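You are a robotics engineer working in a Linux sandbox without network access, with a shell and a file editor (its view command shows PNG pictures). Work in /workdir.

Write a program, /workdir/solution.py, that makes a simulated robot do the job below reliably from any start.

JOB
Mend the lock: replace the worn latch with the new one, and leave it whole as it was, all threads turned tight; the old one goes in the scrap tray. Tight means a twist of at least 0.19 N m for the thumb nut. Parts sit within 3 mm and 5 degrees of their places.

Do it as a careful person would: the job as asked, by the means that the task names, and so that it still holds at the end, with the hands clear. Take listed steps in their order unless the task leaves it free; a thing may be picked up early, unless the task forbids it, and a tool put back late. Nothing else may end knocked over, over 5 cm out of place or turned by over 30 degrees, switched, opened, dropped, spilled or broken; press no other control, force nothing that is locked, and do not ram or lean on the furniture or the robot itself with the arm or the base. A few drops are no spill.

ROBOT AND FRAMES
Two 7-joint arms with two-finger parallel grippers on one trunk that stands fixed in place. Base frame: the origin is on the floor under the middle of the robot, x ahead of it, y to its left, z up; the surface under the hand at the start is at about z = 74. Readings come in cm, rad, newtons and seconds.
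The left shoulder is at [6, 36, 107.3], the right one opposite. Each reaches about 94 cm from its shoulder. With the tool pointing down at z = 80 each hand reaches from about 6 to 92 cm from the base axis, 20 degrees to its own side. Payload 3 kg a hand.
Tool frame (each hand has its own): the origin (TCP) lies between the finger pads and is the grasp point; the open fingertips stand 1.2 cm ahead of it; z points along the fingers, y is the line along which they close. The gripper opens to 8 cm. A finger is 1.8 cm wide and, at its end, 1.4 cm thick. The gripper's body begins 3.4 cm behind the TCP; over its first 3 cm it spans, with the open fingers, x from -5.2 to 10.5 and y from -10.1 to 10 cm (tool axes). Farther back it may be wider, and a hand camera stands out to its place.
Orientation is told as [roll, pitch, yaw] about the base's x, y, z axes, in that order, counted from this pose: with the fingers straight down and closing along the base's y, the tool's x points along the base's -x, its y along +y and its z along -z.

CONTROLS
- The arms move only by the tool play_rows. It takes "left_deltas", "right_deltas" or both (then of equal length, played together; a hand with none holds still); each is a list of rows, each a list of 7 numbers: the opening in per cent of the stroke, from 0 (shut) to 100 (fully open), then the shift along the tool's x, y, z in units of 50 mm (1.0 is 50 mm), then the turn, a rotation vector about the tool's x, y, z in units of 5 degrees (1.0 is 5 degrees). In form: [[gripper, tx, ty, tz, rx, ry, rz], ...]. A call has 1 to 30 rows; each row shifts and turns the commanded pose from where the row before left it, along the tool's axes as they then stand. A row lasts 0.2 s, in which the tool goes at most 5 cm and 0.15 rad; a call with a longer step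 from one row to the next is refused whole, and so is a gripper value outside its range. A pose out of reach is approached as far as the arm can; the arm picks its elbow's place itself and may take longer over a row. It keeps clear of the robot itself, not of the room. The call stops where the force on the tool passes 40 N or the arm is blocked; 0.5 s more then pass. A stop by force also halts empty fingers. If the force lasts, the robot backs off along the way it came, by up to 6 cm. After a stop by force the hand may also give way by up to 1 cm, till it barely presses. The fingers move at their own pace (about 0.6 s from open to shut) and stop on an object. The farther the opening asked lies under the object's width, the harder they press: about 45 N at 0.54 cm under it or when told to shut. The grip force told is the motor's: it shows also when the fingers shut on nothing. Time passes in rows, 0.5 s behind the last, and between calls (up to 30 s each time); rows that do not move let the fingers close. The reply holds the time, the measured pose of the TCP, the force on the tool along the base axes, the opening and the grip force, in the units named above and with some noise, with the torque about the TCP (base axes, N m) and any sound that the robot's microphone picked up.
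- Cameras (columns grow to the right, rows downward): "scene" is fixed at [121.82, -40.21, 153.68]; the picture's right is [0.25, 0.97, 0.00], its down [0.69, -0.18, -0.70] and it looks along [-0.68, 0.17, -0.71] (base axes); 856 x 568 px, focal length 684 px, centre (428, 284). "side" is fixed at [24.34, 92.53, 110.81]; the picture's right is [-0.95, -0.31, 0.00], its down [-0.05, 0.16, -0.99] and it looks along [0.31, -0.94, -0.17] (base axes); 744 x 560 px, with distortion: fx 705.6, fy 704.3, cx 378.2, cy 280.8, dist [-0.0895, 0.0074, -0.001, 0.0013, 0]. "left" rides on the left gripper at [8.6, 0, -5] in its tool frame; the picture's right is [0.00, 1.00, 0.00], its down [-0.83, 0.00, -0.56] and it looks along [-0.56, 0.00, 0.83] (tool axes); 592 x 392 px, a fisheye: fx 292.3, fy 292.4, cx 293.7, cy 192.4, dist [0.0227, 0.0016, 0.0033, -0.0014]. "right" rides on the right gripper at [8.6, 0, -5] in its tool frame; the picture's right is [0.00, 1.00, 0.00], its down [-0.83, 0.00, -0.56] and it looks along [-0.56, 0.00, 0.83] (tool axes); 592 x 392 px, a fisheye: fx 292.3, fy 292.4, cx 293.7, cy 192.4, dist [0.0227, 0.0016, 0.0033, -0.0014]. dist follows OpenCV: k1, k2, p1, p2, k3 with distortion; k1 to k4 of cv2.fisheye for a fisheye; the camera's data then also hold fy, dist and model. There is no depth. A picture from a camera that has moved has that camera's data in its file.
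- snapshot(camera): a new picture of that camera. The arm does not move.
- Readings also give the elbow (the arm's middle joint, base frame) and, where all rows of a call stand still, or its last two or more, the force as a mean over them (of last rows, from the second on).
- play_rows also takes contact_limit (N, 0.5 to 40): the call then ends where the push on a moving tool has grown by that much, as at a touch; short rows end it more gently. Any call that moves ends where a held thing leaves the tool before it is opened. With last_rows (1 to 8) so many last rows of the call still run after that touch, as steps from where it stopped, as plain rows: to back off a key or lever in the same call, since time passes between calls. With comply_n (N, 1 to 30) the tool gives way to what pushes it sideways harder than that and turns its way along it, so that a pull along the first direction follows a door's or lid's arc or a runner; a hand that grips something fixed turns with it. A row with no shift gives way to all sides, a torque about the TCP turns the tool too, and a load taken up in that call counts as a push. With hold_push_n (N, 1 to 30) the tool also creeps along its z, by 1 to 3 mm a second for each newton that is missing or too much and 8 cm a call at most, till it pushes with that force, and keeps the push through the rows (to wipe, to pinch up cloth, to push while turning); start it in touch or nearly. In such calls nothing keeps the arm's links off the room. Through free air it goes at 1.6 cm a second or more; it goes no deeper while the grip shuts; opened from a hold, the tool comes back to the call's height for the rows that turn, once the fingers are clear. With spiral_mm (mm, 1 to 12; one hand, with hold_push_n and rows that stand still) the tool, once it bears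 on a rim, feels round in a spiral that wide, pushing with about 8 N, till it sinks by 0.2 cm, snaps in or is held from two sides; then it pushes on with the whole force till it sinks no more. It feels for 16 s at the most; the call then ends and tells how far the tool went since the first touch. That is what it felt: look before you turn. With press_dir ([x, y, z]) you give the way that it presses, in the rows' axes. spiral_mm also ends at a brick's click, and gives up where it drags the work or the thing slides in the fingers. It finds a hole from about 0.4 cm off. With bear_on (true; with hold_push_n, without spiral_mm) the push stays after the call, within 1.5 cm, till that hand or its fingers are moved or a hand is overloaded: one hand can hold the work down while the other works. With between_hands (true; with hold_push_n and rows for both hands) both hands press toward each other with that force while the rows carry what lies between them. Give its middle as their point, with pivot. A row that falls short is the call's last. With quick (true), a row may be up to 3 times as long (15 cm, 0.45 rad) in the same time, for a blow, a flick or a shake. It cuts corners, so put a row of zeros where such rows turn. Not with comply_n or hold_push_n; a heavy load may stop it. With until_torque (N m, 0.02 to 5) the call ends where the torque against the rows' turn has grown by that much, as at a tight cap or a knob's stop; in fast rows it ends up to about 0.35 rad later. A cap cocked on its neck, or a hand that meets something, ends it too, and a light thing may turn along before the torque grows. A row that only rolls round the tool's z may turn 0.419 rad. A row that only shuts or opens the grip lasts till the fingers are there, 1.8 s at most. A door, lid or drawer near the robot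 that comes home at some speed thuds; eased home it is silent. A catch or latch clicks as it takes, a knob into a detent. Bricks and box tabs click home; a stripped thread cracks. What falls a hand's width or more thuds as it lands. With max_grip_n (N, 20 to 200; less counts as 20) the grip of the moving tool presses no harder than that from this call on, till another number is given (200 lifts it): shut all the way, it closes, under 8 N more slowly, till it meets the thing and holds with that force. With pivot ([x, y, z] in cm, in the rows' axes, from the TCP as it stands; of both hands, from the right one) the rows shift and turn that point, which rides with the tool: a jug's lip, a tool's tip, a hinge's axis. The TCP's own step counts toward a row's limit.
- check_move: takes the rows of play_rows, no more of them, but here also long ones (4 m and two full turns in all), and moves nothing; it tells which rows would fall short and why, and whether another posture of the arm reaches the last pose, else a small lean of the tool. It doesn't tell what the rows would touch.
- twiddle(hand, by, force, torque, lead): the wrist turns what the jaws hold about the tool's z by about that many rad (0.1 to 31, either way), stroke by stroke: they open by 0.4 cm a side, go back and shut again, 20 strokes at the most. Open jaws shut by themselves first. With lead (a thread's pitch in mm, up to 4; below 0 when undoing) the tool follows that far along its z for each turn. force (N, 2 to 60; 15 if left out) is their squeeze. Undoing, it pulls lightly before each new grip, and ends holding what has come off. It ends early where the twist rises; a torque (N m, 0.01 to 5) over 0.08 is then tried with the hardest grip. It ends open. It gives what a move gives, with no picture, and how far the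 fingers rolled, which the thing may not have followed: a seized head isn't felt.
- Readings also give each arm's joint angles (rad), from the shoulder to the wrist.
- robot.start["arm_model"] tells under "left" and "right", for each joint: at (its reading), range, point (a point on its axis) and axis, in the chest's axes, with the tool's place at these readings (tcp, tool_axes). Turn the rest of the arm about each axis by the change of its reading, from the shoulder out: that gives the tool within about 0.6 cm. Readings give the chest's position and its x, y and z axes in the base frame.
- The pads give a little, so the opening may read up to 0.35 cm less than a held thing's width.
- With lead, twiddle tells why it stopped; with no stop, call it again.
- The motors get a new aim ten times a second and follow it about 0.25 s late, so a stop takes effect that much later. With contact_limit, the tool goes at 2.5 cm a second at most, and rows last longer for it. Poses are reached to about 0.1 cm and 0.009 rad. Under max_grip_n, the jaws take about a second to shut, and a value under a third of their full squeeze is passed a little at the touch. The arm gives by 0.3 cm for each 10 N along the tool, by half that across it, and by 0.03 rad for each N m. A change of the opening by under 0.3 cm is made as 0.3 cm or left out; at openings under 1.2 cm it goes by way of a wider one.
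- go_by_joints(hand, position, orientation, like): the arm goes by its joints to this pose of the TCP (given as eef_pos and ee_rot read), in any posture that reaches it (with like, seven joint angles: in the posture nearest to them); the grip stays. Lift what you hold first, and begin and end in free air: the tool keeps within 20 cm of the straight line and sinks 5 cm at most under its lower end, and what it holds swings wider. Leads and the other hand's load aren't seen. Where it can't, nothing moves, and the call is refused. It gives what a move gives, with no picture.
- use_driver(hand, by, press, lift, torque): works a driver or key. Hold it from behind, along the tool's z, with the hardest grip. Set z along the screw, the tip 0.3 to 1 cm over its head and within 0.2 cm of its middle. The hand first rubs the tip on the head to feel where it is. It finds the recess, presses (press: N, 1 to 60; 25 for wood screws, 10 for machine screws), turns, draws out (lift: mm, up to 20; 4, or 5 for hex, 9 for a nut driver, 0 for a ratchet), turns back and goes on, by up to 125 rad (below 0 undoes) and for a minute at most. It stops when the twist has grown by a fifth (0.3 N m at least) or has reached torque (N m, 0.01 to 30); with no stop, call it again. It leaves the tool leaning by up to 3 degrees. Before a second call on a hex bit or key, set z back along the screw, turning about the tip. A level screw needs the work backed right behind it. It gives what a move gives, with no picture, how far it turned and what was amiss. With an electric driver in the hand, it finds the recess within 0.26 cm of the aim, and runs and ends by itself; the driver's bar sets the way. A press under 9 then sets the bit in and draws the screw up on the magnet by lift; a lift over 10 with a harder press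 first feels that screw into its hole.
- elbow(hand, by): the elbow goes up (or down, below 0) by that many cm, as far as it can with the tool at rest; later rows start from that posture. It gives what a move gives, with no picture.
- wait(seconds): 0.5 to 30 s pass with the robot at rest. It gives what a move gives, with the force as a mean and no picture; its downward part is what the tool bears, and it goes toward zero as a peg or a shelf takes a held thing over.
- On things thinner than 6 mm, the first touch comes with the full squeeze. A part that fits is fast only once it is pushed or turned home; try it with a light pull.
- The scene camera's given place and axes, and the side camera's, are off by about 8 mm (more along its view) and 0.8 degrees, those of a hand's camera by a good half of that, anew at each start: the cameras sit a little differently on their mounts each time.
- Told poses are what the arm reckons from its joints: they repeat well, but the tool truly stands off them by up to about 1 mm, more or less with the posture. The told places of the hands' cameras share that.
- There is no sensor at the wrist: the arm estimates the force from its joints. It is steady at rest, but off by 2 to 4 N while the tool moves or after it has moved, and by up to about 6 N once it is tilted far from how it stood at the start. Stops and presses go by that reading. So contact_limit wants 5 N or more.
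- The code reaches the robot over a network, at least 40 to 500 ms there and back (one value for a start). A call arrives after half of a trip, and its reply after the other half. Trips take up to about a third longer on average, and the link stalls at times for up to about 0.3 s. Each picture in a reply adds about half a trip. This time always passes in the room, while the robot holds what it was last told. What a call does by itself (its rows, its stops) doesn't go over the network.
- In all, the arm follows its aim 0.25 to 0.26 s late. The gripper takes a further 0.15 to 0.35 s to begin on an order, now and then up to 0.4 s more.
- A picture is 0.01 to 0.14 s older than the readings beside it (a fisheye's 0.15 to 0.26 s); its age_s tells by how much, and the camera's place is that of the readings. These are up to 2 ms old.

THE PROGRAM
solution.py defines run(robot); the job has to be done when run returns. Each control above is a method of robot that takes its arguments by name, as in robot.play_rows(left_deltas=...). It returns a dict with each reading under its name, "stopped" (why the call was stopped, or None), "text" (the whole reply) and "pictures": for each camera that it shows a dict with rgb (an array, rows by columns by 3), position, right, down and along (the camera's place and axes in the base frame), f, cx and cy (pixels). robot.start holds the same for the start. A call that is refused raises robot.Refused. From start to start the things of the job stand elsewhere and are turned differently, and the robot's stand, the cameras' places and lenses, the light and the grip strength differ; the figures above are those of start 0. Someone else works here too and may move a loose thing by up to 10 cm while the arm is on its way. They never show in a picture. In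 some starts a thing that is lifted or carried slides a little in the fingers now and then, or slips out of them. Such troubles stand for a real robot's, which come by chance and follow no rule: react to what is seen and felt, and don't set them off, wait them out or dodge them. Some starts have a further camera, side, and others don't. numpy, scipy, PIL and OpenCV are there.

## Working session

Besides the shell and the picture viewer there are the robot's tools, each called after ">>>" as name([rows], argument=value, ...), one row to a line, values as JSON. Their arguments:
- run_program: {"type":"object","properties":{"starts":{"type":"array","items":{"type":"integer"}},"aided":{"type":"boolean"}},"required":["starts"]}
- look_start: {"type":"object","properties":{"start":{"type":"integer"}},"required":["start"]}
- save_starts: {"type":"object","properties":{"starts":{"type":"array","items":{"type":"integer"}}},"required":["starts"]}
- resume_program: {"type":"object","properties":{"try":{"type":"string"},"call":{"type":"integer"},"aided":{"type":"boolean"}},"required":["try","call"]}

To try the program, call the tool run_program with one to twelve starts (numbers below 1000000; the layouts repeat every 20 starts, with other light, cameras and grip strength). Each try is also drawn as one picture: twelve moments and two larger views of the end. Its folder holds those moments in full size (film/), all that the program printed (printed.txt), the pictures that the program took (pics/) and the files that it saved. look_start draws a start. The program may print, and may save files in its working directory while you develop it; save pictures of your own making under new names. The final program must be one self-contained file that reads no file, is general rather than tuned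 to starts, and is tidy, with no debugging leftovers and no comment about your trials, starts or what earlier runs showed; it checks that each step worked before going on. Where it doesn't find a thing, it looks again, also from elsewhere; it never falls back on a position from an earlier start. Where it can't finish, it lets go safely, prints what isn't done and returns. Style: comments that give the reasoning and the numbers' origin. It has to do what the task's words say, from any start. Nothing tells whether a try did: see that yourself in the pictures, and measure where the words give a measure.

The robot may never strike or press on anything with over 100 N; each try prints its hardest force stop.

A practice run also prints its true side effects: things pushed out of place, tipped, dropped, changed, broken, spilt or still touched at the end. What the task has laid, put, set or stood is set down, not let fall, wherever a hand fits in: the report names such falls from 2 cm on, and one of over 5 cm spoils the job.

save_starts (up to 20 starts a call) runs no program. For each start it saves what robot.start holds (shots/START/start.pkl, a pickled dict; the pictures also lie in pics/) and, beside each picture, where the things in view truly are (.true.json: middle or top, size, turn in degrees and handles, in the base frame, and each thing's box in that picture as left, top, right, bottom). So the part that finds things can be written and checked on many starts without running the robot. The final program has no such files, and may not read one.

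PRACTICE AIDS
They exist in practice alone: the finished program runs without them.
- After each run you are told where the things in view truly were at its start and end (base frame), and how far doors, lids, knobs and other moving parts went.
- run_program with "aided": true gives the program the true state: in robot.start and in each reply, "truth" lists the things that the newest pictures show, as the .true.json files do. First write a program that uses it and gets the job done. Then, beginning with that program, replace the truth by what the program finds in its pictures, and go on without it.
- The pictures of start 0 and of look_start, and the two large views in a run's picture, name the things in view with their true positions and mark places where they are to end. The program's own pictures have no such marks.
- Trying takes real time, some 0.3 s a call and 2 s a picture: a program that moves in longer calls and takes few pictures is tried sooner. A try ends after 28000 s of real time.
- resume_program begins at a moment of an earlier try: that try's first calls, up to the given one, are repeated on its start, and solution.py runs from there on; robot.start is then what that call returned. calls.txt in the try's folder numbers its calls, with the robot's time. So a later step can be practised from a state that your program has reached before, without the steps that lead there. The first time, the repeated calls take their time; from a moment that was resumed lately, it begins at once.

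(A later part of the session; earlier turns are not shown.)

```bash
cd /workdir && cat src/p2_vision.py
```

```text
# ---------------------------------------------------------------------------
# Seeing with the hand cameras
# ---------------------------------------------------------------------------

# A hand camera's nominal pose in its tool's frame, from the robot's description.
NOMINAL_MOUNT = pose((8.6, 0, -5), np.array([[0, -0.8266, -0.5628], [1, 0, 0], [0, -0.5628, 0.8266]]))

UNSEEN = 0.6   # a colour out of sight: a half hidden thing is still tried, a blank is not


class Camera:
    """What is learnt about one hand's camera: its true mount and its colour of the table."""

    def __init__(self):
        self.mount = NOMINAL_MOUNT
        self.table_colour = None
        self.calibrated = False


class View:
    """One picture, with the tool's pose and the jaws' opening when it was taken."""

    def __init__(self, camera, picture, tool, width):
        self.camera, self.picture, self.tool = camera, picture, tool
        rgb = np.asarray(picture["rgb"], np.float32)
        # The square root evens out the contrast of edges between dark and bright parts.
        self.image = cv2.GaussianBlur(np.sqrt(rgb / 255), (0, 0), 0.7)
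        self.colours = self._classify(cv2.GaussianBlur(rgb, (0, 0), 0.8))
        # What the hand itself hides: pads, fingers and body, each a little too large.
        hand = [Prism(box(3.6, 10.5), -12, -3.2, "")]
        for side in (-1, 1):
            pad = sorted(side * (width / 2 + np.array([-0.15, 1.8])))
            finger = sorted(side * (width / 2 + np.array([0, 3.5])))
            hand += [Prism(rect(-1.2, 1.2, *pad), -1.1, 1.4, ""),
                     Prism(rect(-1.6, 1.6, *finger), -5, -0.6, "")]
        self.screens = [(np.eye(4), hand)]   # pose in the tool's frame, and prisms

    def _classify(self, rgb):
        """Soft colour classes. Log ratios to the table's colour cancel cast and shade."""
        logs = np.log(rgb + 6)
        if self.camera.table_colour is None:
            # A camera's first picture is an overview, whose upper half is mostly table.
            h, w = logs.shape[:2]
            self.camera.table_colour = np.median(logs[:h // 2, w // 6:-w // 6], (0, 1))
        r, g, b = np.moveaxis(logs - self.camera.table_colour, 2, 0)
        warmth = r - b   # about 0.35 for paper and black lacquer, over 1 for wood and brass
        redness = r + b - 2 * g   # about -0.7 for brass, -0.25 for wood, 0 for rust, 0.6 for the tray
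        glare = ramp(rgb[..., 1], 238, 250)   # brass that mirrors a lamp turns white
        red = ramp(redness, 0.25, 0.5) * ramp(warmth, 0.45, 0.8)
        yellow = np.maximum(ramp(warmth, 0.45, 0.8), glare) * (1 - red)
        table = ramp(warmth, 0.3, 0.1) * ramp(g, -1.1, -0.8) * (1 - glare)
        # Brass fades toward white well before the glare is full.
        brass = np.maximum(ramp(redness, -0.3, -0.45), ramp(rgb[..., 0], 235, 250))
        colours = {"table": table, "yellow": yellow, "red": red,
                   "brass": yellow * brass,
                   "rust": yellow * ramp(redness, -0.2, -0.1) * (1 - brass),
                   "pale": np.clip(1 - table - yellow - red, 0, 1)}
        return {**colours, **{"not " + name: 1 - share for name, share in colours.items()}}

    @property
    def eye(self):
        return self.tool @ self.camera.mount

    def project(self, points):
        """Pixels of points given in the camera's frame (OpenCV's fisheye model)."""
        p = self.picture
        radius = np.hypot(points[:, 0], points[:, 1]) + 1e-12
        angle = np.arctan2(radius, points[:, 2])
        scale = angle * np.polyval([*p["dist"][::-1], 1], angle ** 2) / radius
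        return points[:, :2] * scale[:, None] * (p["f"], p["fy"]) + (p["cx"], p["cy"])

    def shows(self, points):
        """Which points of the camera's frame lie in the picture and clear of the hand."""
        size = np.array(self.image.shape[1::-1])
        off = self.project(points) - size / 2
        # The lens's circle cuts off the picture's corners.
        seen = (abs(off) < size / 2 - 5).all(1) & (norm(off, axis=1) < 0.53 * size[0])
        for place, prisms in self.screens:
            eye = inv(place) @ self.camera.mount
            for prism in prisms:
                seen[seen] = ~prism.hides(eye[:3, 3], put(eye, points[seen]))
        return seen

    def colour_at(self, colour, points, unseen=UNSEEN):
        points = put(inv(self.eye), points)
        values = map_coordinates(self.colours[colour], self.project(points).T[::-1], order=1)
        return np.where(self.shows(points), values, unseen).astype(np.float32)

    def plan(self, colour, xs, ys, z, unseen=UNSEEN):
        """A colour class as a map from above, for things at the height z."""
        x, y = np.meshgrid(xs, ys, indexing="ij")
        return self.colour_at(colour, np.c_[x.ravel(), y.ravel(), np.full(x.size, z)], unseen).reshape(x.shape)

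    def resemblance(self, pattern, T):
        """How well a pattern fits at a pose, from 0 to 1."""
        return np.prod([self.colour_at(colour, put(T, np.c_[points, np.full(len(points), z)])).mean()
                        for colour, z, points in pattern])

    def edge_offsets(self, pixels, normals, reach):
        """How far along each normal the likeliest edge lies, in pixels, and its strength."""
        steps = np.arange(-reach - 2, reach + 2.01, 0.5)
        line = pixels[:, None] + normals[:, None] * steps[:, None]
        aside = normals[:, None, ::-1] * (-1.5, 1.5)   # three parallel lines tame the grain
        profile = sum(np.stack([map_coordinates(self.image[..., c], (q[..., 1], q[..., 0]),
                                                order=1, mode="nearest") for c in range(3)], -1)
                      for q in (line - aside, line, line + aside)) / 3
        slope = 2 * norm(gaussian_filter1d(profile, 1.2, axis=1, order=1), axis=2)
        mid, near = slope[:, 1:-1], steps[1:-1]
        peak = (mid >= slope[:, :-2]) & (mid > slope[:, 2:]) & (abs(near) <= reach)
        merit = np.sqrt(mid) * peak * np.exp(-0.5 * (near / (0.7 * reach)) ** 2)
        k = merit.argmax(1) + 1
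        a, b, c = (slope[np.arange(len(k)), k + j] for j in (-1, 0, 1))
        offsets = steps[k] + 0.5 * np.clip(0.5 * (a - c) / (a - 2 * b + c - 1e-9), -1, 1)
        return offsets, b * peak.any(1)


def spot(views, shape, level, centre, radius, most):
    """Rough upright poses at which the shape's pattern fits on a level, the best first."""
    cell = max(0.25, radius / 130)
    n = int(radius / cell)
    rim = int(max(norm(p, axis=1).max() for _, _, p in shape.pattern) / cell) + 1
    ticks = cell * np.arange(-n - rim, n + rim + 1)
    xs, ys = centre[0] + ticks, centre[1] + ticks
    maps = [np.mean([view.plan(colour, xs, ys, level + z) for view in views], 0)
            for colour, z, _ in shape.pattern]
    best, best_yaw = np.zeros((2, 2 * n + 1, 2 * n + 1), np.float32)
    for yaw in np.radians(np.arange(0, 1 if shape is NUT else 360, 6)):
        turn = screw(rz=yaw)[:2, :2]
        score = 1
        for plan, (_, _, points) in zip(maps, shape.pattern):
            cells = np.rint(points @ turn.T / cell).astype(int) + rim
            score = score * sum(plan[i:i + 2 * n + 1, j:j + 2 * n + 1] for i, j in cells) / len(cells)
        best_yaw[score > best] = yaw
        best = np.maximum(best, score)
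    found = []
    while len(found) < most and best.max() > 0.3:
        i, j = np.unravel_index(best.argmax(), best.shape)
        found.append((best[i, j], screw(xs[i + rim], ys[j + rim], level, rz=best_yaw[i, j])))
        cv2.circle(best, (int(j), int(i)), int(0.6 * rim), 0, -1)
    return found


# How far a guess may be off along x, y, z and about these axes.
PINNED = (0.1, 0.1, 0.04, 0.003, 0.003, 0.008)
ON_A_LEVEL = (1, 1, 0.04, 0.003, 0.003, 0.2)
ANYHOW = (1, 1, 1, 0.2, 0.2, 0.2)
# How far edges are sought in each round of a fit, in pixels.
NEAR, WIDE = (8, 5, 3, 2, 2), (16, 12, 8, 5, 3, 2, 2)


def fit(views, shape, guess, spread, reaches, frame=None, calibrate=False):
    """The pose at which the shape's edges lie on those of the pictures, and its support:
    the share of the visible edge samples that have a clear edge within a pixel.

    The spread refers to `frame`, or else to the base's axes at the shape's centre.
    With `calibrate` the camera's mount is solved for as well, and each view may be off
    by a fraction of a millimetre, as told poses are.
    """
    if frame is None:
        frame = pose(put(guess, shape.centre))
    in_frame = inv(frame) @ guess
    sigma = np.array(spread, float)
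    if calibrate:
        sigma = np.r_[sigma, [0.6] * 3, [0.012] * 3, [0.03] * 3 * len(views)]
    x = np.zeros(len(sigma))

    def to_cameras(x):
        eyes = [view.eye for view in views]
        if calibrate:
            eyes = [pose(shift) @ eye @ screw(*x[6:12])
                    for eye, shift in zip(eyes, x[12:].reshape(-1, 3))]
        return [inv(eye) @ frame @ screw(*x[:6]) @ in_frame for eye in eyes]

    def residuals(x):
        return np.concatenate([((view.project(put(T, points)) - edge) * normals).sum(1)
                               for view, T, (points, edge, normals) in zip(views, to_cameras(x), matches)])

    for reach in reaches:
        matches, strengths = [], []
        for view, T in zip(views, to_cameras(x)):
            points, runs = shape.edges_seen_from(inv(T)[:3, 3])
            seen = view.shows(put(T, points))
            points, runs = points[seen], runs[seen]
            pixels = view.project(put(T, points))
            run = view.project(put(T, points + 0.01 * runs)) - pixels
            normals = run[:, ::-1] * (1, -1) / (norm(run, axis=1)[:, None] + 1e-12)
            offsets, strength = view.edge_offsets(pixels, normals, reach)
            matches.append((points, pixels + normals * offsets[:, None], normals))
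            strengths.append(strength)
        trust = ramp(np.concatenate(strengths), 0.008, 0.038)   # the grain alone gives 0.008
        if len(trust) < 12:
            return guess, 0.0
        r0 = residuals(x)
        J = np.stack([residuals(x + step) - r0 for step in 1e-4 * np.eye(len(x))], 1) / 1e-4
        dx = np.zeros(len(x))
        for round_ in range(8):   # reweighted least squares, ever harder on stray matches
            r = r0 + J @ dx
            w = trust / 4 / (1 + (r / max(0.5, reach / 4)) ** 2) ** (1 if round_ < 3 else 2)
            dx -= np.linalg.solve(J.T @ (J * w[:, None]) + np.diag(sigma ** -2),
                                  J.T @ (w * r) + (x + dx) / sigma ** 2)
        x = x + dx
    support = np.mean((abs(residuals(x)) < 1) & (trust > 0.2))
    fit.last = (views, matches, to_cameras(x), (abs(residuals(x)) < 1) & (trust > 0.2), x)  #DBG
    if calibrate:
        camera = views[0].camera
        camera.mount = camera.mount @ screw(*x[6:12])
    return frame @ screw(*x[:6]) @ in_frame, support
```

```bash
cd /workdir && cat src/p3_hand.py src/p4_bench.py
```

```text
# ---------------------------------------------------------------------------
# Moving a hand
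# ---------------------------------------------------------------------------

class Trouble(Exception):
    """An attempt went wrong; the step may be tried again."""


class Stuck(Exception):
    """The job cannot go on."""


STROKE = 8.0             # the jaws' full opening
FINGERTIP = 1.26         # from the TCP to the finger ends
TOUCH = 6                # N: clear of the 2 to 4 N by which the force reading wanders
WRIST = (-3.55, 1.9)     # the last joint's range, less a margin
ARM_SPAN = 71.3          # shoulder to wrist: 71.9 cm by the arm model, less a margin
ARM_FOLD = 22.5          # the same with the elbow fully bent: 21.3 cm, and a margin
WRIST_OFFSET = (8.8, 20.7)   # the wrist lies this far inward of the tool's axis and behind the TCP
# The gripper's body and its camera form a cross; the figures are the description's.
BODY = np.array([[*xy, -3.4] for bar in (box(3.3, 10.1), rect(-5.2, 11.5, -3, 3))
                 for xy in (*bar, *along(bar, 2)[0])])


class Hand:
    """One arm and its gripper. `latest` is the newest reply, shared by both hands."""

    def __init__(self, robot, side, latest):
        self.robot, self.side, self.latest = robot, side, latest
        self.camera = Camera()
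        self.sign = 1 if side == "right" else -1
        self.shoulder = np.add(latest["chest position"], latest["arm_model"][side]["point"][0])
        self.parking = tool_pose((40, -50 * self.sign, 106), 0)
        self.stations = [tool_pose((x, -18 * self.sign, 106), 0) for x in (40, 64)]
        self.opening = STROKE
        self.holds = None

    @property
    def pose(self):
        turn = Rotation.from_euler("xyz", self.latest[self.side + "_ee_rot"])
        return pose(self.latest[self.side + "_eef_pos"], turn.as_matrix() @ DOWN)

    @property
    def width(self):
        return self.latest[self.side + "_grip_width"]

    def outline(self, opening):
        """Points on the underside of the fingers, the body and the camera, in the tool's frame."""
        fingers = [[x, side * (opening / 2 + y), z] for x in (-0.9, 0.9) for side in (-1, 1)
                   for y, z in ((0, FINGERTIP), (1.4, FINGERTIP), (2.4, -1.5))]
        return np.vstack([fingers, BODY])

    # -- what the arm can reach --

    def bearing(self, position):
        return np.arctan2(position[1] - self.shoulder[1], position[0] - self.shoulder[0])

    def wrist(self, T):
        """The last joint's angle at a pose: the tool's yaw counted from the arm's plane."""
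        middle = np.mean(WRIST)
        return middle + wrap(self.sign * (self.bearing(T[:3, 3]) - attitude(T)[0]) - middle)

    def at_wrist(self, position, angle):
        """The upright tool pose at which the last joint has this angle."""
        return tool_pose(position, self.bearing(position) - self.sign * angle)

    def arm(self, T):
        """How far out the wrist is from the shoulder at a pose, and how far in a straight line."""
        axis, b = T[:3, 2], self.bearing(T[:3, 3])
        outward = np.array([np.cos(b), np.sin(b), 0])
        outward -= axis * (outward @ axis)
        to_wrist = T[:3, 3] - WRIST_OFFSET[0] * outward / norm(outward) - WRIST_OFFSET[1] * axis - self.shoulder
        return norm(to_wrist[:2]), norm(to_wrist)

    def strain(self, T):
        """0 for an easy pose, 1 or 2 near a limit, infinite beyond one."""
        angle, (out, span) = self.wrist(T), self.arm(T)
        if span > ARM_SPAN or out < ARM_FOLD or not WRIST[0] < angle < WRIST[1] or norm(attitude(T)[1]) > 0.8:
            return np.inf
        # Pointing far inward or sideways swings the elbow round and the forearm toward the table.
        outward, sideways, _ = put(screw(rz=-self.bearing(T[:3, 3])), T[:3, 2])
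        awkward = 6 * (max(0, -outward - 0.42) + max(0, abs(sideways) - 0.45))
        return awkward + max(ramp(min(angle - WRIST[0], WRIST[1] - angle), 0.6, 0),
                             2 * ramp(min(ARM_SPAN - span, out - ARM_FOLD), 4, 0))

    def leaned(self, T, most):
        """The pose tipped outward about the TCP, as little as brings it within reach."""
        b = self.bearing(T[:3, 3])
        for angle in np.arange(0, most + 1e-6, 0.03):
            tipped = pose(T[:3, 3], (screw(rx=angle * np.sin(b), ry=-angle * np.cos(b)) @ T)[:3, :3])
            if self.arm(tipped)[1] <= ARM_SPAN - 1:
                break
        return tipped

    def within_reach(self, T, margin=0):
        """The pose, shifted toward the shoulder or away from it until the arm can take it."""
        b = self.bearing(T[:3, 3])
        while self.arm(T)[1] > ARM_SPAN - margin:
            T = screw(-0.5 * np.cos(b), -0.5 * np.sin(b)) @ T
        while self.arm(T)[0] < ARM_FOLD + margin:
            T = screw(0.5 * np.cos(b), 0.5 * np.sin(b)) @ T
        return T

    # -- motion --

    def path(self, start, end, step):
        """Poses from start to end. Yaw is unwound, so that the wrist stays in its range."""
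        a, b = (np.r_[T[:3, 3], self.bearing(T[:3, 3]) - self.sign * self.wrist(T), attitude(T)[1]]
                for T in (start, end))
        count = int(max(norm((b - a)[:3]) / step, norm((b - a)[3:]) / 0.14)) + 1
        return [tool_pose(c[:3], c[3], c[4:]) for c in np.linspace(a, b, count + 1)]

    def row(self, shift=(0, 0, 0), turn=(0, 0, 0)):
        """A row in play_rows' units, from a shift in cm and a turn in rad."""
        return [100 * self.opening / STROKE, *(float(x) / 5 for x in shift),
                *(float(x) / 5 for x in np.degrees(turn))]

    def rows_through(self, targets, step):
        rows = []
        for start, end in zip([self.pose, *targets], targets):
            path = self.path(start, end, step)
            steps = [inv(A) @ B for A, B in zip(path, path[1:])]
            rows += [self.row(D[:3, 3], Rotation.from_matrix(D[:3, :3]).as_rotvec()) for D in steps]
        return rows

    def rows_rolling(self, angle, per_row, shift=(0, 0, 0)):
        """Rows that roll about the tool's z while it shifts along its present axes."""
        count = int(np.ceil(abs(angle) / per_row))
        return [self.row(put(screw(rz=-angle * k / count), shift) / count, (0, 0, angle / count))
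                for k in range(count)]

    def play(self, rows, **options):
        """Plays rows; tells why they were stopped, or None."""
        for first in range(0, len(rows), 30):
            self.latest.update(self.robot.play_rows(**{self.side + "_deltas": rows[first:first + 30]}, **options))
            dbg_play(self, rows[first:first + 30], options)  #DBG
            if self.holds and self.width < 0.3:
                thing, self.holds = self.holds, None
                thing.pose = self.pose @ thing.grip
                raise Trouble(f"the {thing.name} slipped out of the fingers")
            if self.latest["stopped"]:
                return self.latest["stopped"]
        return None

    def move(self, *targets, step=4.5, pause=0):
        """Goes through free air."""
        stopped = self.play(self.rows_through(targets, step) + [self.row()] * pause)
        if stopped or gap(self.pose, targets[-1])[0] > 1:
            raise Trouble(f"the {self.side} hand did not get where it was sent ({stopped})")

    def settle(self, target):
        """A move ends up to 1 mm off; repeating what is missing about halves that."""
        for _ in range(3):
            self.move(target, step=2)
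            shift, turn = gap(self.pose, target)
            if shift < 0.07 and turn < 0.007:
                break

    def feel(self, target, limit=TOUCH):
        """Creeps to the target until a touch; tells how far short of it the tool stays.

        At 1 cm/s the stop's delay of 0.25 s adds less than 10 N. A stop counts only
        when a second try gets no farther, since the force reading is noisy.
        """
        short = np.inf
        for _ in range(5):
            stopped = self.play(self.rows_through([target], 0.2), contact_limit=limit)
            before, short = short, gap(self.pose, target)[0]
            if not stopped or short < 0.1 or before - short < 0.1:
                break
        return short

    def lift(self, height):
        """Lifts gently; tells whether the load came free."""
        return not self.play(self.rows_through([raised(self.pose, height)], 0.4), contact_limit=20)

    def raise_elbow(self):
        """A tool that was tipped far can leave the elbow hanging under the shoulder."""
        if self.latest[self.side + "_elbow"][2] < self.shoulder[2]:
            self.latest.update(self.robot.elbow(hand=self.side, by=25))

    def jaws(self, opening):
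        self.opening = opening
        self.play([self.row()])

    def look(self, *targets, step=4.5):
        """A picture, after a pause: a fisheye's is up to 0.26 s older than the readings."""
        self.move(*(targets or [self.pose]), step=step, pause=2)
        reply = self.robot.snapshot(camera=self.side)
        dbg_look(self, reply)  #DBG
        return View(self.camera, reply["pictures"][self.side], self.pose, self.width)


# ---------------------------------------------------------------------------
# The bench: what lies where, and where a hand has room
# ---------------------------------------------------------------------------

class Thing:
    """Something on the bench. `levels` are the heights over the table at which it can lie flat."""

    def __init__(self, name, shape, levels=(0,), grasps=(), width=None, opening=None):
        self.name, self.shape, self.levels = name, shape, TABLE + np.array(levels)
        self.grasps = grasps                        # tool poses in the thing's frame
        self.width, self.opening = width, opening   # of the jaws on it, and round it
        self.pose = None                            # where it was last seen or put
        self.grip = None                            # its pose in the tool's frame while held

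    @property
    def centre(self):
        return put(self.pose, self.shape.centre)

    @property
    def stance(self):
        """How it lies on a level when it is laid down as it is: a latch has four sides for that."""
        if self.grasps is not LATCH_GRASPS:
            return screw()
        return min(ROLLS, key=lambda roll: tilt(self.pose @ inv(roll)))

    def flattened(self, T):
        """The pose with the same middle and heading that lies flat on the nearest level."""
        level, middle = min(self.levels, key=lambda level: abs(level - T[2, 3])), self.shape.centre
        return screw(*put(T, middle)[:2], level, rz=heading(T)) @ screw(*-middle[:2])

    def lies_flat(self, level):
        return tilt(self.pose) < 0.1 and abs(self.pose[2, 3] - TABLE - level) < 0.25


# A nut is taken by its rim, the cover by its boss, a latch by its stem: best between the
# guides and the stud. The fingertips stay 2 mm over the level that the thing lies on.
GRASP_HEIGHT = 1.45
NUT_GRASPS = [tool_pose((0, 0, GRASP_HEIGHT), yaw) for yaw in np.arange(12) * np.pi / 6]
COVER_GRASPS = [tool_pose((*BOSS, 1.9), yaw) for yaw in (0, 0.6, -0.6, 1.6, -1.6, 2.4, -2.4, np.pi)]
ROLLS = [about((0, 0, 0.55), screw(ry=k * np.pi / 2)) for k in range(4)]   # about a latch's stem
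LATCH_GRASPS = [roll @ tool_pose((0, y, GRASP_HEIGHT), yaw)
                for roll in ROLLS for y in (-1.6, 0.2, -3, -4.4) for yaw in (np.pi / 2, -np.pi / 2)]

CELL = 0.5
XS, YS = np.arange(0, 120, CELL), np.arange(-80, 80, CELL)


def cells(points):
    index = np.rint((points[..., :2] - (XS[0], YS[0])) / CELL).astype(int)
    return np.clip(index, 0, (len(XS) - 1, len(YS) - 1))


def disc(radius):
    return cv2.getStructuringElement(cv2.MORPH_ELLIPSE, (2 * round(radius / CELL) + 1,) * 2)


def depth(relief, points):
    """How far the worst of the points lies under the relief."""
    return (relief[tuple(cells(points).T)] - points[:, 2]).max()


class Bench:
    def __init__(self):
        self.lock = Thing("lock", WHOLE_LOCK)
        self.rest = Thing("cover rest", REST)
        self.tray = Thing("scrap tray", TRAY)
        self.cover = Thing("cover", COVER, (0, REST_TOP, CASE_TOP), COVER_GRASPS, 2.88, 4.8)
        self.nuts = [Thing("thumb nut", NUT, (0, COVER_TOP), NUT_GRASPS, 2.5, 4.0) for _ in STUDS]
        self.worn, self.new = (
            Thing(name, shape, (0, TRAY_FLOOR, LATCH_SEAT[2, 3]), LATCH_GRASPS, 1.0, 2.6)
            for name, shape in (("worn latch", WORN_LATCH), ("new latch", NEW_LATCH)))
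        self.things = [self.lock, self.rest, self.tray, self.cover, *self.nuts, self.worn, self.new]
        self.bare = np.zeros((len(XS), len(YS)), bool)
        self.tall = np.zeros(self.bare.shape)

    def chart(self, views):
        """Maps the bare table. Whatever else is there and has no name, such as a standing
        leaflet, counts as tall and as 1.5 cm wider than it looks."""
        table = np.max([view.plan("table", XS, YS, TABLE, unseen=-1) for view in views], 0)
        self.bare = table > 0.7
        other = (table >= 0) & ~self.bare & (self.relief(1.5) == TABLE)
        other = cv2.morphologyEx(other.astype(np.uint8), cv2.MORPH_OPEN, disc(2))   # drops shadows
        self.tall = CELL * distance_transform_edt(cv2.dilate(other, disc(1.5)))

    def intrusion(self, points):
        """How far the worst of the points reaches into something tall, of up to 28 cm."""
        return (self.tall[tuple(cells(points).T)] * (points[:, 2] < TABLE + 28)).max()

    def relief(self, margin, without=()):
        """A map of heights, with the known things widened by the margin."""
        heights = np.zeros(self.bare.shape, np.float32)
        bodies = [put(thing.pose, prism.corners) for thing in self.things
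                  if thing.pose is not None and thing not in without for prism in thing.shape.prisms]
        for corners in sorted(bodies, key=lambda corners: corners[:, 2].max()):
            hull = cv2.convexHull(cells(corners)[:, ::-1].astype(np.int32))
            cv2.fillConvexPoly(heights, hull, corners[:, 2].max() - TABLE)
        return TABLE + cv2.dilate(heights, disc(margin))

    def free_places(self, thing, near, most=24):
        """Points of bare table with room for the thing and the fingers, the nearest first."""
        unnamed = cv2.morphologyEx((~self.bare).astype(np.uint8), cv2.MORPH_OPEN, disc(0.5))
        room = CELL * distance_transform_edt((unnamed == 0) & (self.relief(0, [thing]) == TABLE))
        points = grid(np.arange(38, 80, 3), np.arange(-55, 40, 3))
        room = room[tuple(cells(points).T)]
        points = points[room > min(norm(thing.shape.corners[:, :2], axis=1).max() + 4, room.max() - 1)]
        return points[np.argsort(norm(points - near[:2], axis=1))[:most]]

    def is_clear(self, view, thing, T):
        """Whether the table is still bare where the thing is to lie; the map learns it if not."""
        ground = put(T, np.vstack([thing.shape.samples[:, :3], thing.shape.centre])) * (1, 1, 0) + (0, 0, TABLE)
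        taken = view.colour_at("table", ground, unseen=1) < 0.3
        if taken.mean() > 0.1:
            self.bare &= view.plan("table", XS, YS, TABLE, unseen=1) > 0.3
        return taken.mean() <= 0.1

    # -- telling things in pictures --

    def is_lookalike(self, thing, T):
        """A nut is easily mistaken for its twin or for the cover's boss."""
        if thing.shape is not NUT:
            return False
        known = [nut.centre for nut in self.nuts if nut is not thing and nut.pose is not None]
        known.append(put(self.cover.pose, (*BOSS, 1.2)))
        return min(norm(put(T, NUT.centre) - point) for point in known) < 1.8

    def match(self, thing, views, guesses, spread, reaches=WIDE):
        """The best fit from any of the guesses, and its merit: edges and colour both count."""
        best, best_merit = None, 0
        for guess in guesses:
            T, support = fit(views, thing.shape, guess, spread, reaches)
            colour = np.mean([view.resemblance(thing.shape.pattern[:1], T) for view in views])
            merit = support * ramp(colour, 0.2, 0.7)
            if merit > best_merit and thing.shape.underside(T) > TABLE - 0.4 and not self.is_lookalike(thing, T):
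                best, best_merit = T, merit
        return best, best_merit

    def recognise(self, thing, view):
        """Whether one picture shows the thing where it should be; if so, its pose is refined."""
        T, merit = self.match(thing, [view], [thing.pose], ON_A_LEVEL)
        dbg('   recognise', thing.name, dp(T), merit)  #DBG
        if merit < 0.45 or gap(T, thing.pose)[0] > 1.5:
            return False
        thing.pose = T
        return True

    def examine(self, thing, views, expected):
        """The thing's pose by close pictures from two sides, wherever and however it has
        fallen, or None. A right fit has a merit of about 0.85, a wrong one up to 0.6."""
        shape = thing.shape

        def best(*matches):
            return max(matches, key=lambda match: match[1])

        def flat_near(T):
            return best(*(self.match(thing, views, [thing.flattened(T)], ON_A_LEVEL, reach) for reach in (NEAR, WIDE)))

        def tumbled_near(poses):
            return self.match(thing, views, [T @ turn for T in poses for turn in shape.tumbles], ANYHOW)

        T, merit = best(flat_near(expected), tumbled_near([expected]))
        dbg('   expected', thing.name, dp(T), merit)  #DBG
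        if merit < 0.75:
            spots = [s for level in (np.arange(0, 5, 1.1) if thing.grasps else [0])
                     for s in spot(views, shape, TABLE + level, expected[:2, 3], 13, 3)]
            spots = [S for _, S in sorted(spots, key=lambda s: -s[0]) if not self.is_lookalike(thing, S)]
            T, merit = best((T, merit), tumbled_near(spots[:7]))
            if merit > 0.3:
                T, merit = best((T, merit), tumbled_near([T]), flat_near(T))
            dbg('   searched', thing.name, dp(T), merit)  #DBG
        if merit < 0.5:
            return None
        # Lying flat on a known level is the likelier story, if it fits about as well.
        flat, flat_merit = flat_near(T)
        dbg('   flat', dp(flat), flat_merit)  #DBG
        return flat if flat_merit > merit - 0.07 and gap(flat, T)[1] < 0.2 else T

    def search(self, thing, views, centre=(60, 0), radius=45):
        """Places at which pictures from afar may show the thing, the likeliest first."""
        found = []
        for view in views:
            for score, S in spot([view], thing.shape, TABLE, centre, radius, 6):
                # A pattern hardly tells head from tail.
                T, merit = self.match(thing, [view], [S, S @ screw(rz=np.pi)], ON_A_LEVEL, NEAR)
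                if merit > 0:
                    found.append((score * merit, T))
        return sorted(found, key=lambda pair: -pair[0])
```

```bash
cd /workdir && cat src/p5_handling.py
```

```text
# ---------------------------------------------------------------------------
# Finding, taking, carrying and setting down
# ---------------------------------------------------------------------------

def cheapest(options, most):
    """The first of some options, each a tuple that begins with its cost."""
    return sorted(options, key=lambda option: option[0])[:most]


class Worker:
    """Both hands at the bench. One is out over the table at a time; the other is parked."""

    def __init__(self, robot):
        latest = dict(robot.start)
        self.right, self.left = (Hand(robot, side, latest) for side in ("right", "left"))
        self.hand = self.right
        self.bench = Bench()
        self.failed_grasps = []

    # -- getting about --

    def load(self):
        """Points of the working hand and of what it holds, in the tool's frame."""
        hand, thing = self.hand, self.hand.holds
        if thing is None:
            return hand.outline(hand.opening)
        skin = np.vstack([thing.shape.corners, thing.shape.samples[::3, :3]])
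        return np.vstack([hand.outline(hand.width), put(thing.grip, skin)])

    def route(self, target):
        """Poses to the target that stay low but clear everything by 1.8 cm, since a load may
        slide down by over 1 cm. Past something tall, the route stays high or bends back
        toward the robot, though no nearer than x = 32, to spare the trunk."""
        hand, points = self.hand, self.load()
        relief = self.bench.relief(2, [hand.holds])
        ends = (hand.pose, target)
        top = max(T[2, 3] for T in ends)
        detours = [(0, []), (2, [raised(T, top - T[2, 3]) for T in ends])]
        detours += [(back / 2, [screw(-np.clip(T[0, 3] - 32, 0, back)) @ T for T in ends]) for back in (6, 12, 20)]
        routes = []
        for price, detour in detours:
            stops = [hand.pose, *detour, target]
            path = [hand.pose] + [hand.within_reach(T) for a, b in zip(stops, stops[1:])
                                  for T in hand.path(a, b, 2.9)[1:]]
            # Rising two rows early and sinking two late makes up for the corners that the arm cuts.
            lifts = maximum_filter1d([max(0, depth(relief, put(T, points)) + 1.8) for T in path], 5)
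            path = [raised(T, lift) for T, lift in zip(path, lifts)]
            intrusions = [self.bench.intrusion(put(T, points)) for T in path]
            routes.append((10 * max(intrusions) + sum(intrusions) + price, path))
        return [*cheapest(routes, 1)[0][1], target]

    def travel(self, target):
        self.hand.move(*self.route(target), step=3.5)

    def look_from(self, target):
        """Goes there and takes a picture; what is held is measured anew, since it may slide."""
        view = self.hand.look(*self.route(target), step=3.5)
        if self.hand.holds:
            self.measure_grip(view)
        return view

    def vantage(self, target):
        """The nearest pose to the target that is within reach and clear of tall things."""
        shifted = [self.hand.within_reach(screw(-back) @ target, 2) for back in range(12)]
        return min(shifted, key=lambda T: self.bench.intrusion(put(T, self.load())))

    def look_at(self, point, height, wrist=0):
        """A picture with the point in its clear part, between the top rim and the fingers."""
        above = self.hand.at_wrist(np.add(point, (0, 0, height)), wrist)
        return self.look_from(self.vantage(above @ screw(max(0, 0.5 * height - 5))))

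    def use(self, hand):
        if hand is not self.hand:
            self.travel(self.hand.parking)
            self.hand = hand
        if not hand.camera.calibrated:
            self.calibrate()

    # -- finding --

    def note_place(self, thing, views):
        thing.pose = next((T for merit, T in self.bench.search(thing, views) if merit > 0.3), None)

    def survey(self):
        """Looks the bench over from high up with both hands, and finds the lock."""
        bench, views = self.bench, []
        for hand, other in ((self.left, self.right), (self.right, self.left)):
            other.move(other.parking)
            views += [hand.look(station) for station in hand.stations]
        for thing in (bench.lock, bench.tray, bench.rest, bench.new):
            self.note_place(thing, views)
        for y in (0, -40):
            if bench.lock.pose is None:
                views.append(self.right.look(tool_pose((50, y, 106), 0)))
                self.note_place(bench.lock, views[-1:])
        if bench.lock.pose is None:
            raise Stuck("the lock is nowhere to be seen")
        bench.chart(views)
        dbg_chart(bench)  #DBG
        self.use(self.right)

    def calibrate(self):
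        """The camera sits up to 5 mm and half a degree off its told place, too much for the
        fits of this job. Views of the lock from four sides give its pose and the mount."""
        hand, lock = self.hand, self.bench.lock
        over = lock.pose[:3, 3] + (0, 0, 15)
        views = [self.look_from(self.vantage(hand.at_wrist(over, angle) @ screw(y=aside)))
                 for angle, aside in ((1.5, 5), (0, -5), (-1.5, 5), (-3, -5))]
        views.append(self.look_at(lock.pose[:3, 3], 30))
        if hand is self.right:   # the first to see the lock from near; the left takes its word
            guess, spread = fit(views[-1:], lock.shape, lock.pose, ON_A_LEVEL, WIDE)[0], ON_A_LEVEL
        else:
            guess, spread = lock.pose, PINNED
        # The lock has many parallel edges, so the fit is begun from several mounts.
        camera, trials = hand.camera, []
        for shift in np.vstack([np.zeros(3), 0.5 * np.eye(3), -0.5 * np.eye(3)]):
            camera.mount = NOMINAL_MOUNT @ screw(*shift)
            trials.append((*fit(views, lock.shape, guess, spread, (20, *WIDE), calibrate=True), camera.mount))
        found, support, camera.mount = max(trials, key=lambda trial: trial[1])
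        dbg('calibrated', hand.side, dp(found), [round(float(t[1]), 2) for t in trials], dd(inv(NOMINAL_MOUNT) @ camera.mount))  #DBG
        if support < 0.6:
            raise Trouble(f"the {hand.side} camera's pictures do not fit the lock")
        camera.calibrated = True
        if hand is self.right:
            lock.pose = found

    def lock_in(self, view):
        """The lock's pose as this view has it, so that the view's own small errors cancel."""
        lock = self.bench.lock
        found, support = fit([view], lock.shape, lock.pose, PINNED, NEAR)
        dbg('   lock_in', dp(found), support)  #DBG
        return found if support > 0.5 else lock.pose

    def confirm(self, thing, guess):
        """Looks at a place from close by; a thing that is merely near it gets looks of its own."""
        for _ in range(3):
            centre = put(guess, thing.shape.centre)
            views = [self.look_at(centre, 11, wrist) for wrist in (0.6, -0.7)]
            guess = self.bench.examine(thing, views, guess)
            if guess is None:
                return False
            if norm(put(guess, thing.shape.centre) - centre) < 3:
                thing.pose = guess
                return True
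        return False

    def find(self, thing):
        """Looks where the thing last was, then round about from higher up, then everywhere."""
        def tracked_down(view, *area):
            return any(self.confirm(thing, T) for _, T in self.bench.search(thing, [view], *area)[:3])

        last = thing.pose
        if last is not None and self.confirm(thing, last):
            return
        for wrist in (0, -1.5) if last is not None else ():
            if tracked_down(self.look_at((*last[:2, 3], TABLE), 26, wrist), last[:2, 3], 25):
                return
        for hand in (self.right, self.left):
            self.use(hand)
            if any(tracked_down(self.look_from(station)) for station in hand.stations):
                return
        raise Trouble(f"the {thing.name} is nowhere to be seen")

    def measure_grip(self, view):
        """Checks how the held thing sits. The pads let it slide down and swing down about the
        tool's y. One picture tells that to about 3 mm, so a smaller change is not believed."""
        thing, fits = self.hand.holds, []
        highest = put(view.tool @ thing.grip, thing.shape.centre)[2] + 0.4
        for turn, slide in itertools.product((0, 0.25, -0.25, 0.6, -0.6), (0, 0.5, 1, 1.5)):
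            guess = view.tool @ screw(z=slide, ry=turn) @ thing.grip
            found, support = fit([view], thing.shape, guess, (0.15, 0.05, 0.3, 0.02, 0.1, 0.02), WIDE, view.tool)
            fits.append((found, support * (put(found, thing.shape.centre)[2] < highest)))
            if fits[0][1] > 0.75:
                break
        found, support = max(fits, key=lambda pair: pair[1])
        if support < fits[0][1] + 0.12:   # some far-off pose always fits about as well
            found, support = fits[0]
        shift, turn = gap(inv(thing.grip), inv(found) @ view.tool)
        dbg('   grip', thing.name, dp(found), 'change', dd(inv(view.tool) @ found @ inv(thing.grip)), 'support %.2f %.2f' % (fits[0][1], support), 'SLID' * bool(support > 0.55 and (shift > 0.35 or turn > 0.08)))  #DBG
        if support > 0.55 and (shift > 0.35 or turn > 0.08):
            thing.grip = inv(view.tool) @ found
        view.screens.append((thing.grip, thing.shape.prisms))

    # -- choosing how --

    def effort(self, hand, thing, T, relief, lean=0):
        """What it costs to have the tool at a pose: strain, lean, the depth of any clash, and
        having failed there before."""
        tipped = hand.leaned(T, lean)
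        strain = hand.strain(tipped)
        if np.isinf(strain):
            return strain
        points = put(tipped, hand.outline(thing.opening))
        clash = max(0, depth(relief, points)) + 3 * self.bench.intrusion(points)
        failures = sum(gap(T, failed)[0] < 0.45 and abs(T[:3, 1] @ failed[:3, 1]) > 0.9
                       for failed in self.failed_grasps)
        return strain + 8 * gap(T, tipped)[1] + clash + 2 * failures

    def plan(self, thing, goals, hands, grasps, lean):
        """The best hand and grasp for the way to one of the goals. Where reach or the wrist's
        range forbid that, also a pose on the table from which it can be done."""
        relief = self.bench.relief(0.5, [thing])

        def cost_at(hand, T, grasp, lean=0):
            return self.effort(hand, thing, T @ grasp, relief, lean) + 0.25 * (hand is self.left)

        def usable(T, grasps):
            """The grasps that come from above, each priced by how far it is from the first."""
            grasps = [grasp for grasp in grasps if (T @ grasp)[2, 2] < -0.7]
            return [(0.04 * rank + 1.5 * gap(grasp, grasps[0])[0], grasp) for rank, grasp in enumerate(grasps)]

        endings = [(price + min(cost_at(hand, goal, grasp, lean) for goal in goals), hand, grasp)
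                   for hand in hands for price, grasp in usable(goals[0], grasps)]
        beginnings = [(price + cost_at(hand, thing.pose, grasp), hand, grasp)
                      for hand in (self.right, self.left) for price, grasp in usable(thing.pose, thing.grasps)]
        if not beginnings:
            raise Trouble(f"the {thing.name} lies so that no grasp fits")

        def finish(start):
            return min(((cost + cost_at(hand, start, grasp), hand, grasp)
                        for cost, hand, grasp in cheapest(endings, 8)), key=lambda way: way[0])

        ways = [(cost + cost_at(hand, thing.pose, grasp), hand, grasp, None) for cost, hand, grasp in endings]
        handling = 2.5   # the price of setting down and taking up once more
        if min(way[0] for way in ways) > handling + cheapest(beginnings, 1)[0][0] + cheapest(endings, 1)[0][0]:
            middle = (thing.pose[:3, 3] + goals[0][:3, 3]) / 2
            for rank, place in enumerate(self.bench.free_places(thing, middle)):
                for yaw in np.arange(8) * np.pi / 4:
                    stop = screw(*place, TABLE, rz=yaw) @ thing.stance
                    rest_of_way = handling + 0.03 * rank + finish(stop)[0]
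                    ways += [(cost + cost_at(hand, stop, grasp) + rest_of_way, hand, grasp, stop)
                             for cost, hand, grasp in cheapest(beginnings, 8)]
        cost, hand, grasp, stop = cheapest(ways, 1)[0]
        dbg('plan', thing.name, dp(thing.pose), 'cost', cost, hand.side, dd(grasp @ pose(axes=DOWN)), 'stop', dp(stop))  #DBG
        if not np.isfinite(cost):
            raise Trouble(f"the {thing.name} is out of reach")
        return hand, grasp, stop

    def best_goal(self, goals, lean):
        """The goal to which the hand brings what it holds most easily."""
        hand, thing = self.hand, self.hand.holds
        relief = self.bench.relief(0.5, [thing])
        return min(goals, key=lambda goal: self.effort(hand, thing, goal @ inv(thing.grip), relief, lean))

    # -- taking and leaving --

    def pick(self, thing, grasp):
        """Takes a thing after a last look from above the grasp, and lifts it by 3 cm."""
        hand, bench = self.hand, self.bench
        hand.jaws(STROKE)
        if not bench.recognise(thing, self.look_from(raised(thing.pose @ grasp, 7))):
            self.failed_grasps.append(thing.pose @ grasp)
            raise Trouble(f"the {thing.name} is no longer where it was")
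        target = thing.pose @ grasp
        # Between the walls of the case or of the tray the jaws open no more than they must.
        roomy = depth(bench.relief(0.5, [thing]), put(target, hand.outline(thing.opening))) < 0
        hand.jaws(thing.opening if roomy else thing.width + 0.7)
        hand.settle(backed(target, 2.5))
        short = hand.feel(target)
        if short < 0.4:   # enough of the pads is beside the thing
            hand.settle(target if short < 0.2 else backed(hand.pose, 0.1))
            hand.jaws(0)
        if short >= 0.4 or abs(hand.width - thing.width) > 0.25:
            self.failed_grasps.append(target)
            raise Trouble(f"the fingers got no hold of the {thing.name}")
        # The jaws have drawn it to their middle.
        thing.grip = inv(hand.pose) @ thing.pose
        thing.grip = screw(y=-put(thing.grip, grasp[:3, 3])[1]) @ thing.grip
        hand.holds = thing
        if not hand.lift(3):
            self.failed_grasps.append(target)
            self.release(thing.width + 0.7)
            raise Trouble(f"the {thing.name} catches on something")

    def fetch(self, thing, goals, hands, grasps, lean=0):
        """Gets the thing into a hand that can bring it to one of the goals."""
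        for _ in range(3):
            hand, grasp, stop = self.plan(thing, goals, hands, grasps, lean)
            self.use(hand)
            self.pick(thing, grasp)
            if stop is None:
                return
            self.set_down([stop])
            self.find(thing)
        raise Trouble(f"the {thing.name} could not be turned the right way")

    def release(self, opening):
        hand, thing = self.hand, self.hand.holds
        thing.pose, hand.holds = hand.pose @ thing.grip, None
        hand.jaws(opening)
        hand.move(raised(hand.pose, 4), step=0.6)
        hand.jaws(STROKE)

    def set_down(self, goals, lean=0, on=None):
        """Sets the held thing down at one of the goals: poses on the table, or in the frame
        of the thing `on` which it is to lie. A look first shows that the place is as it was."""
        hand, bench, thing = self.hand, self.bench, self.hand.holds
        frame = screw() if on is None else on.pose
        goal = self.best_goal([frame @ goal for goal in goals], lean)
        view = self.look_from(raised(hand.leaned(goal @ inv(thing.grip), lean), 2.5 if on is None else 4.5))
        if on is None and not bench.is_clear(view, thing, goal):
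            raise Trouble(f"the place for the {thing.name} is taken")
        if on is not None:
            if not (bench.recognise(on, view) or self.confirm(on, on.pose)):
                raise Trouble(f"the {on.name} is no longer where it was")
            goal = self.best_goal([on.pose @ goal for goal in goals], lean)
        target = hand.leaned(goal @ inv(thing.grip), lean)
        target = raised(target, thing.shape.underside(goal) - put(target, self.load())[:, 2].min())
        if on is not None:
            self.travel(raised(target, 4.5))
        hand.move(raised(target, 2.5 if on is None else 4), step=1.5)
        # A load that has slid down unseen touches early; a rim in the way does so sooner still.
        if hand.feel(raised(target, -0.8)) > 0.8 + 1.7:
            raise Trouble(f"the {thing.name} met something on its way down")
        self.release(thing.width + 0.9)

    def lay_aside(self):
        """Lays the held thing on a free bit of table near by: flat if the tool can lean
        that far, and otherwise as it hangs."""
        hand, thing = self.hand, self.hand.holds
        thing.pose = hand.pose @ thing.grip
        places = self.bench.free_places(thing, thing.pose[:3, 3], 8)
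        goals = [screw(*place, TABLE, rz=heading(thing.pose) + turn) @ thing.stance
                 for place in places for turn in (0, 1, -1, 2, -2)]
        goals += [thing.shape.resting(hand.at_wrist((*place, 0), 0) @ thing.grip, TABLE) for place in places]
        self.set_down(goals)

    def let_go(self):
        """Ends a failed attempt with the working hand empty and clear of everything."""
        hand = self.hand
        for _ in range(4):
            try:
                if hand.holds is None:
                    hand.jaws(min(hand.width + 0.7, STROKE))
                hand.move(hand.within_reach(raised(hand.pose, max(0, TABLE + 9 - hand.pose[2, 3]))), step=0.6)
                hand.raise_elbow()
                if hand.holds:
                    self.lay_aside()
                return hand.jaws(STROKE)
            except Trouble as trouble:
                print(f"Trouble: {trouble}.")
                dbg('TROUBLE in let_go', trouble)  #DBG
        # No chosen place would do: it is lowered onto whatever lies under it.
        if hand.holds:
            hand.feel(raised(hand.pose, TABLE - hand.pose[2, 3]))
            self.release(hand.holds.opening)
```

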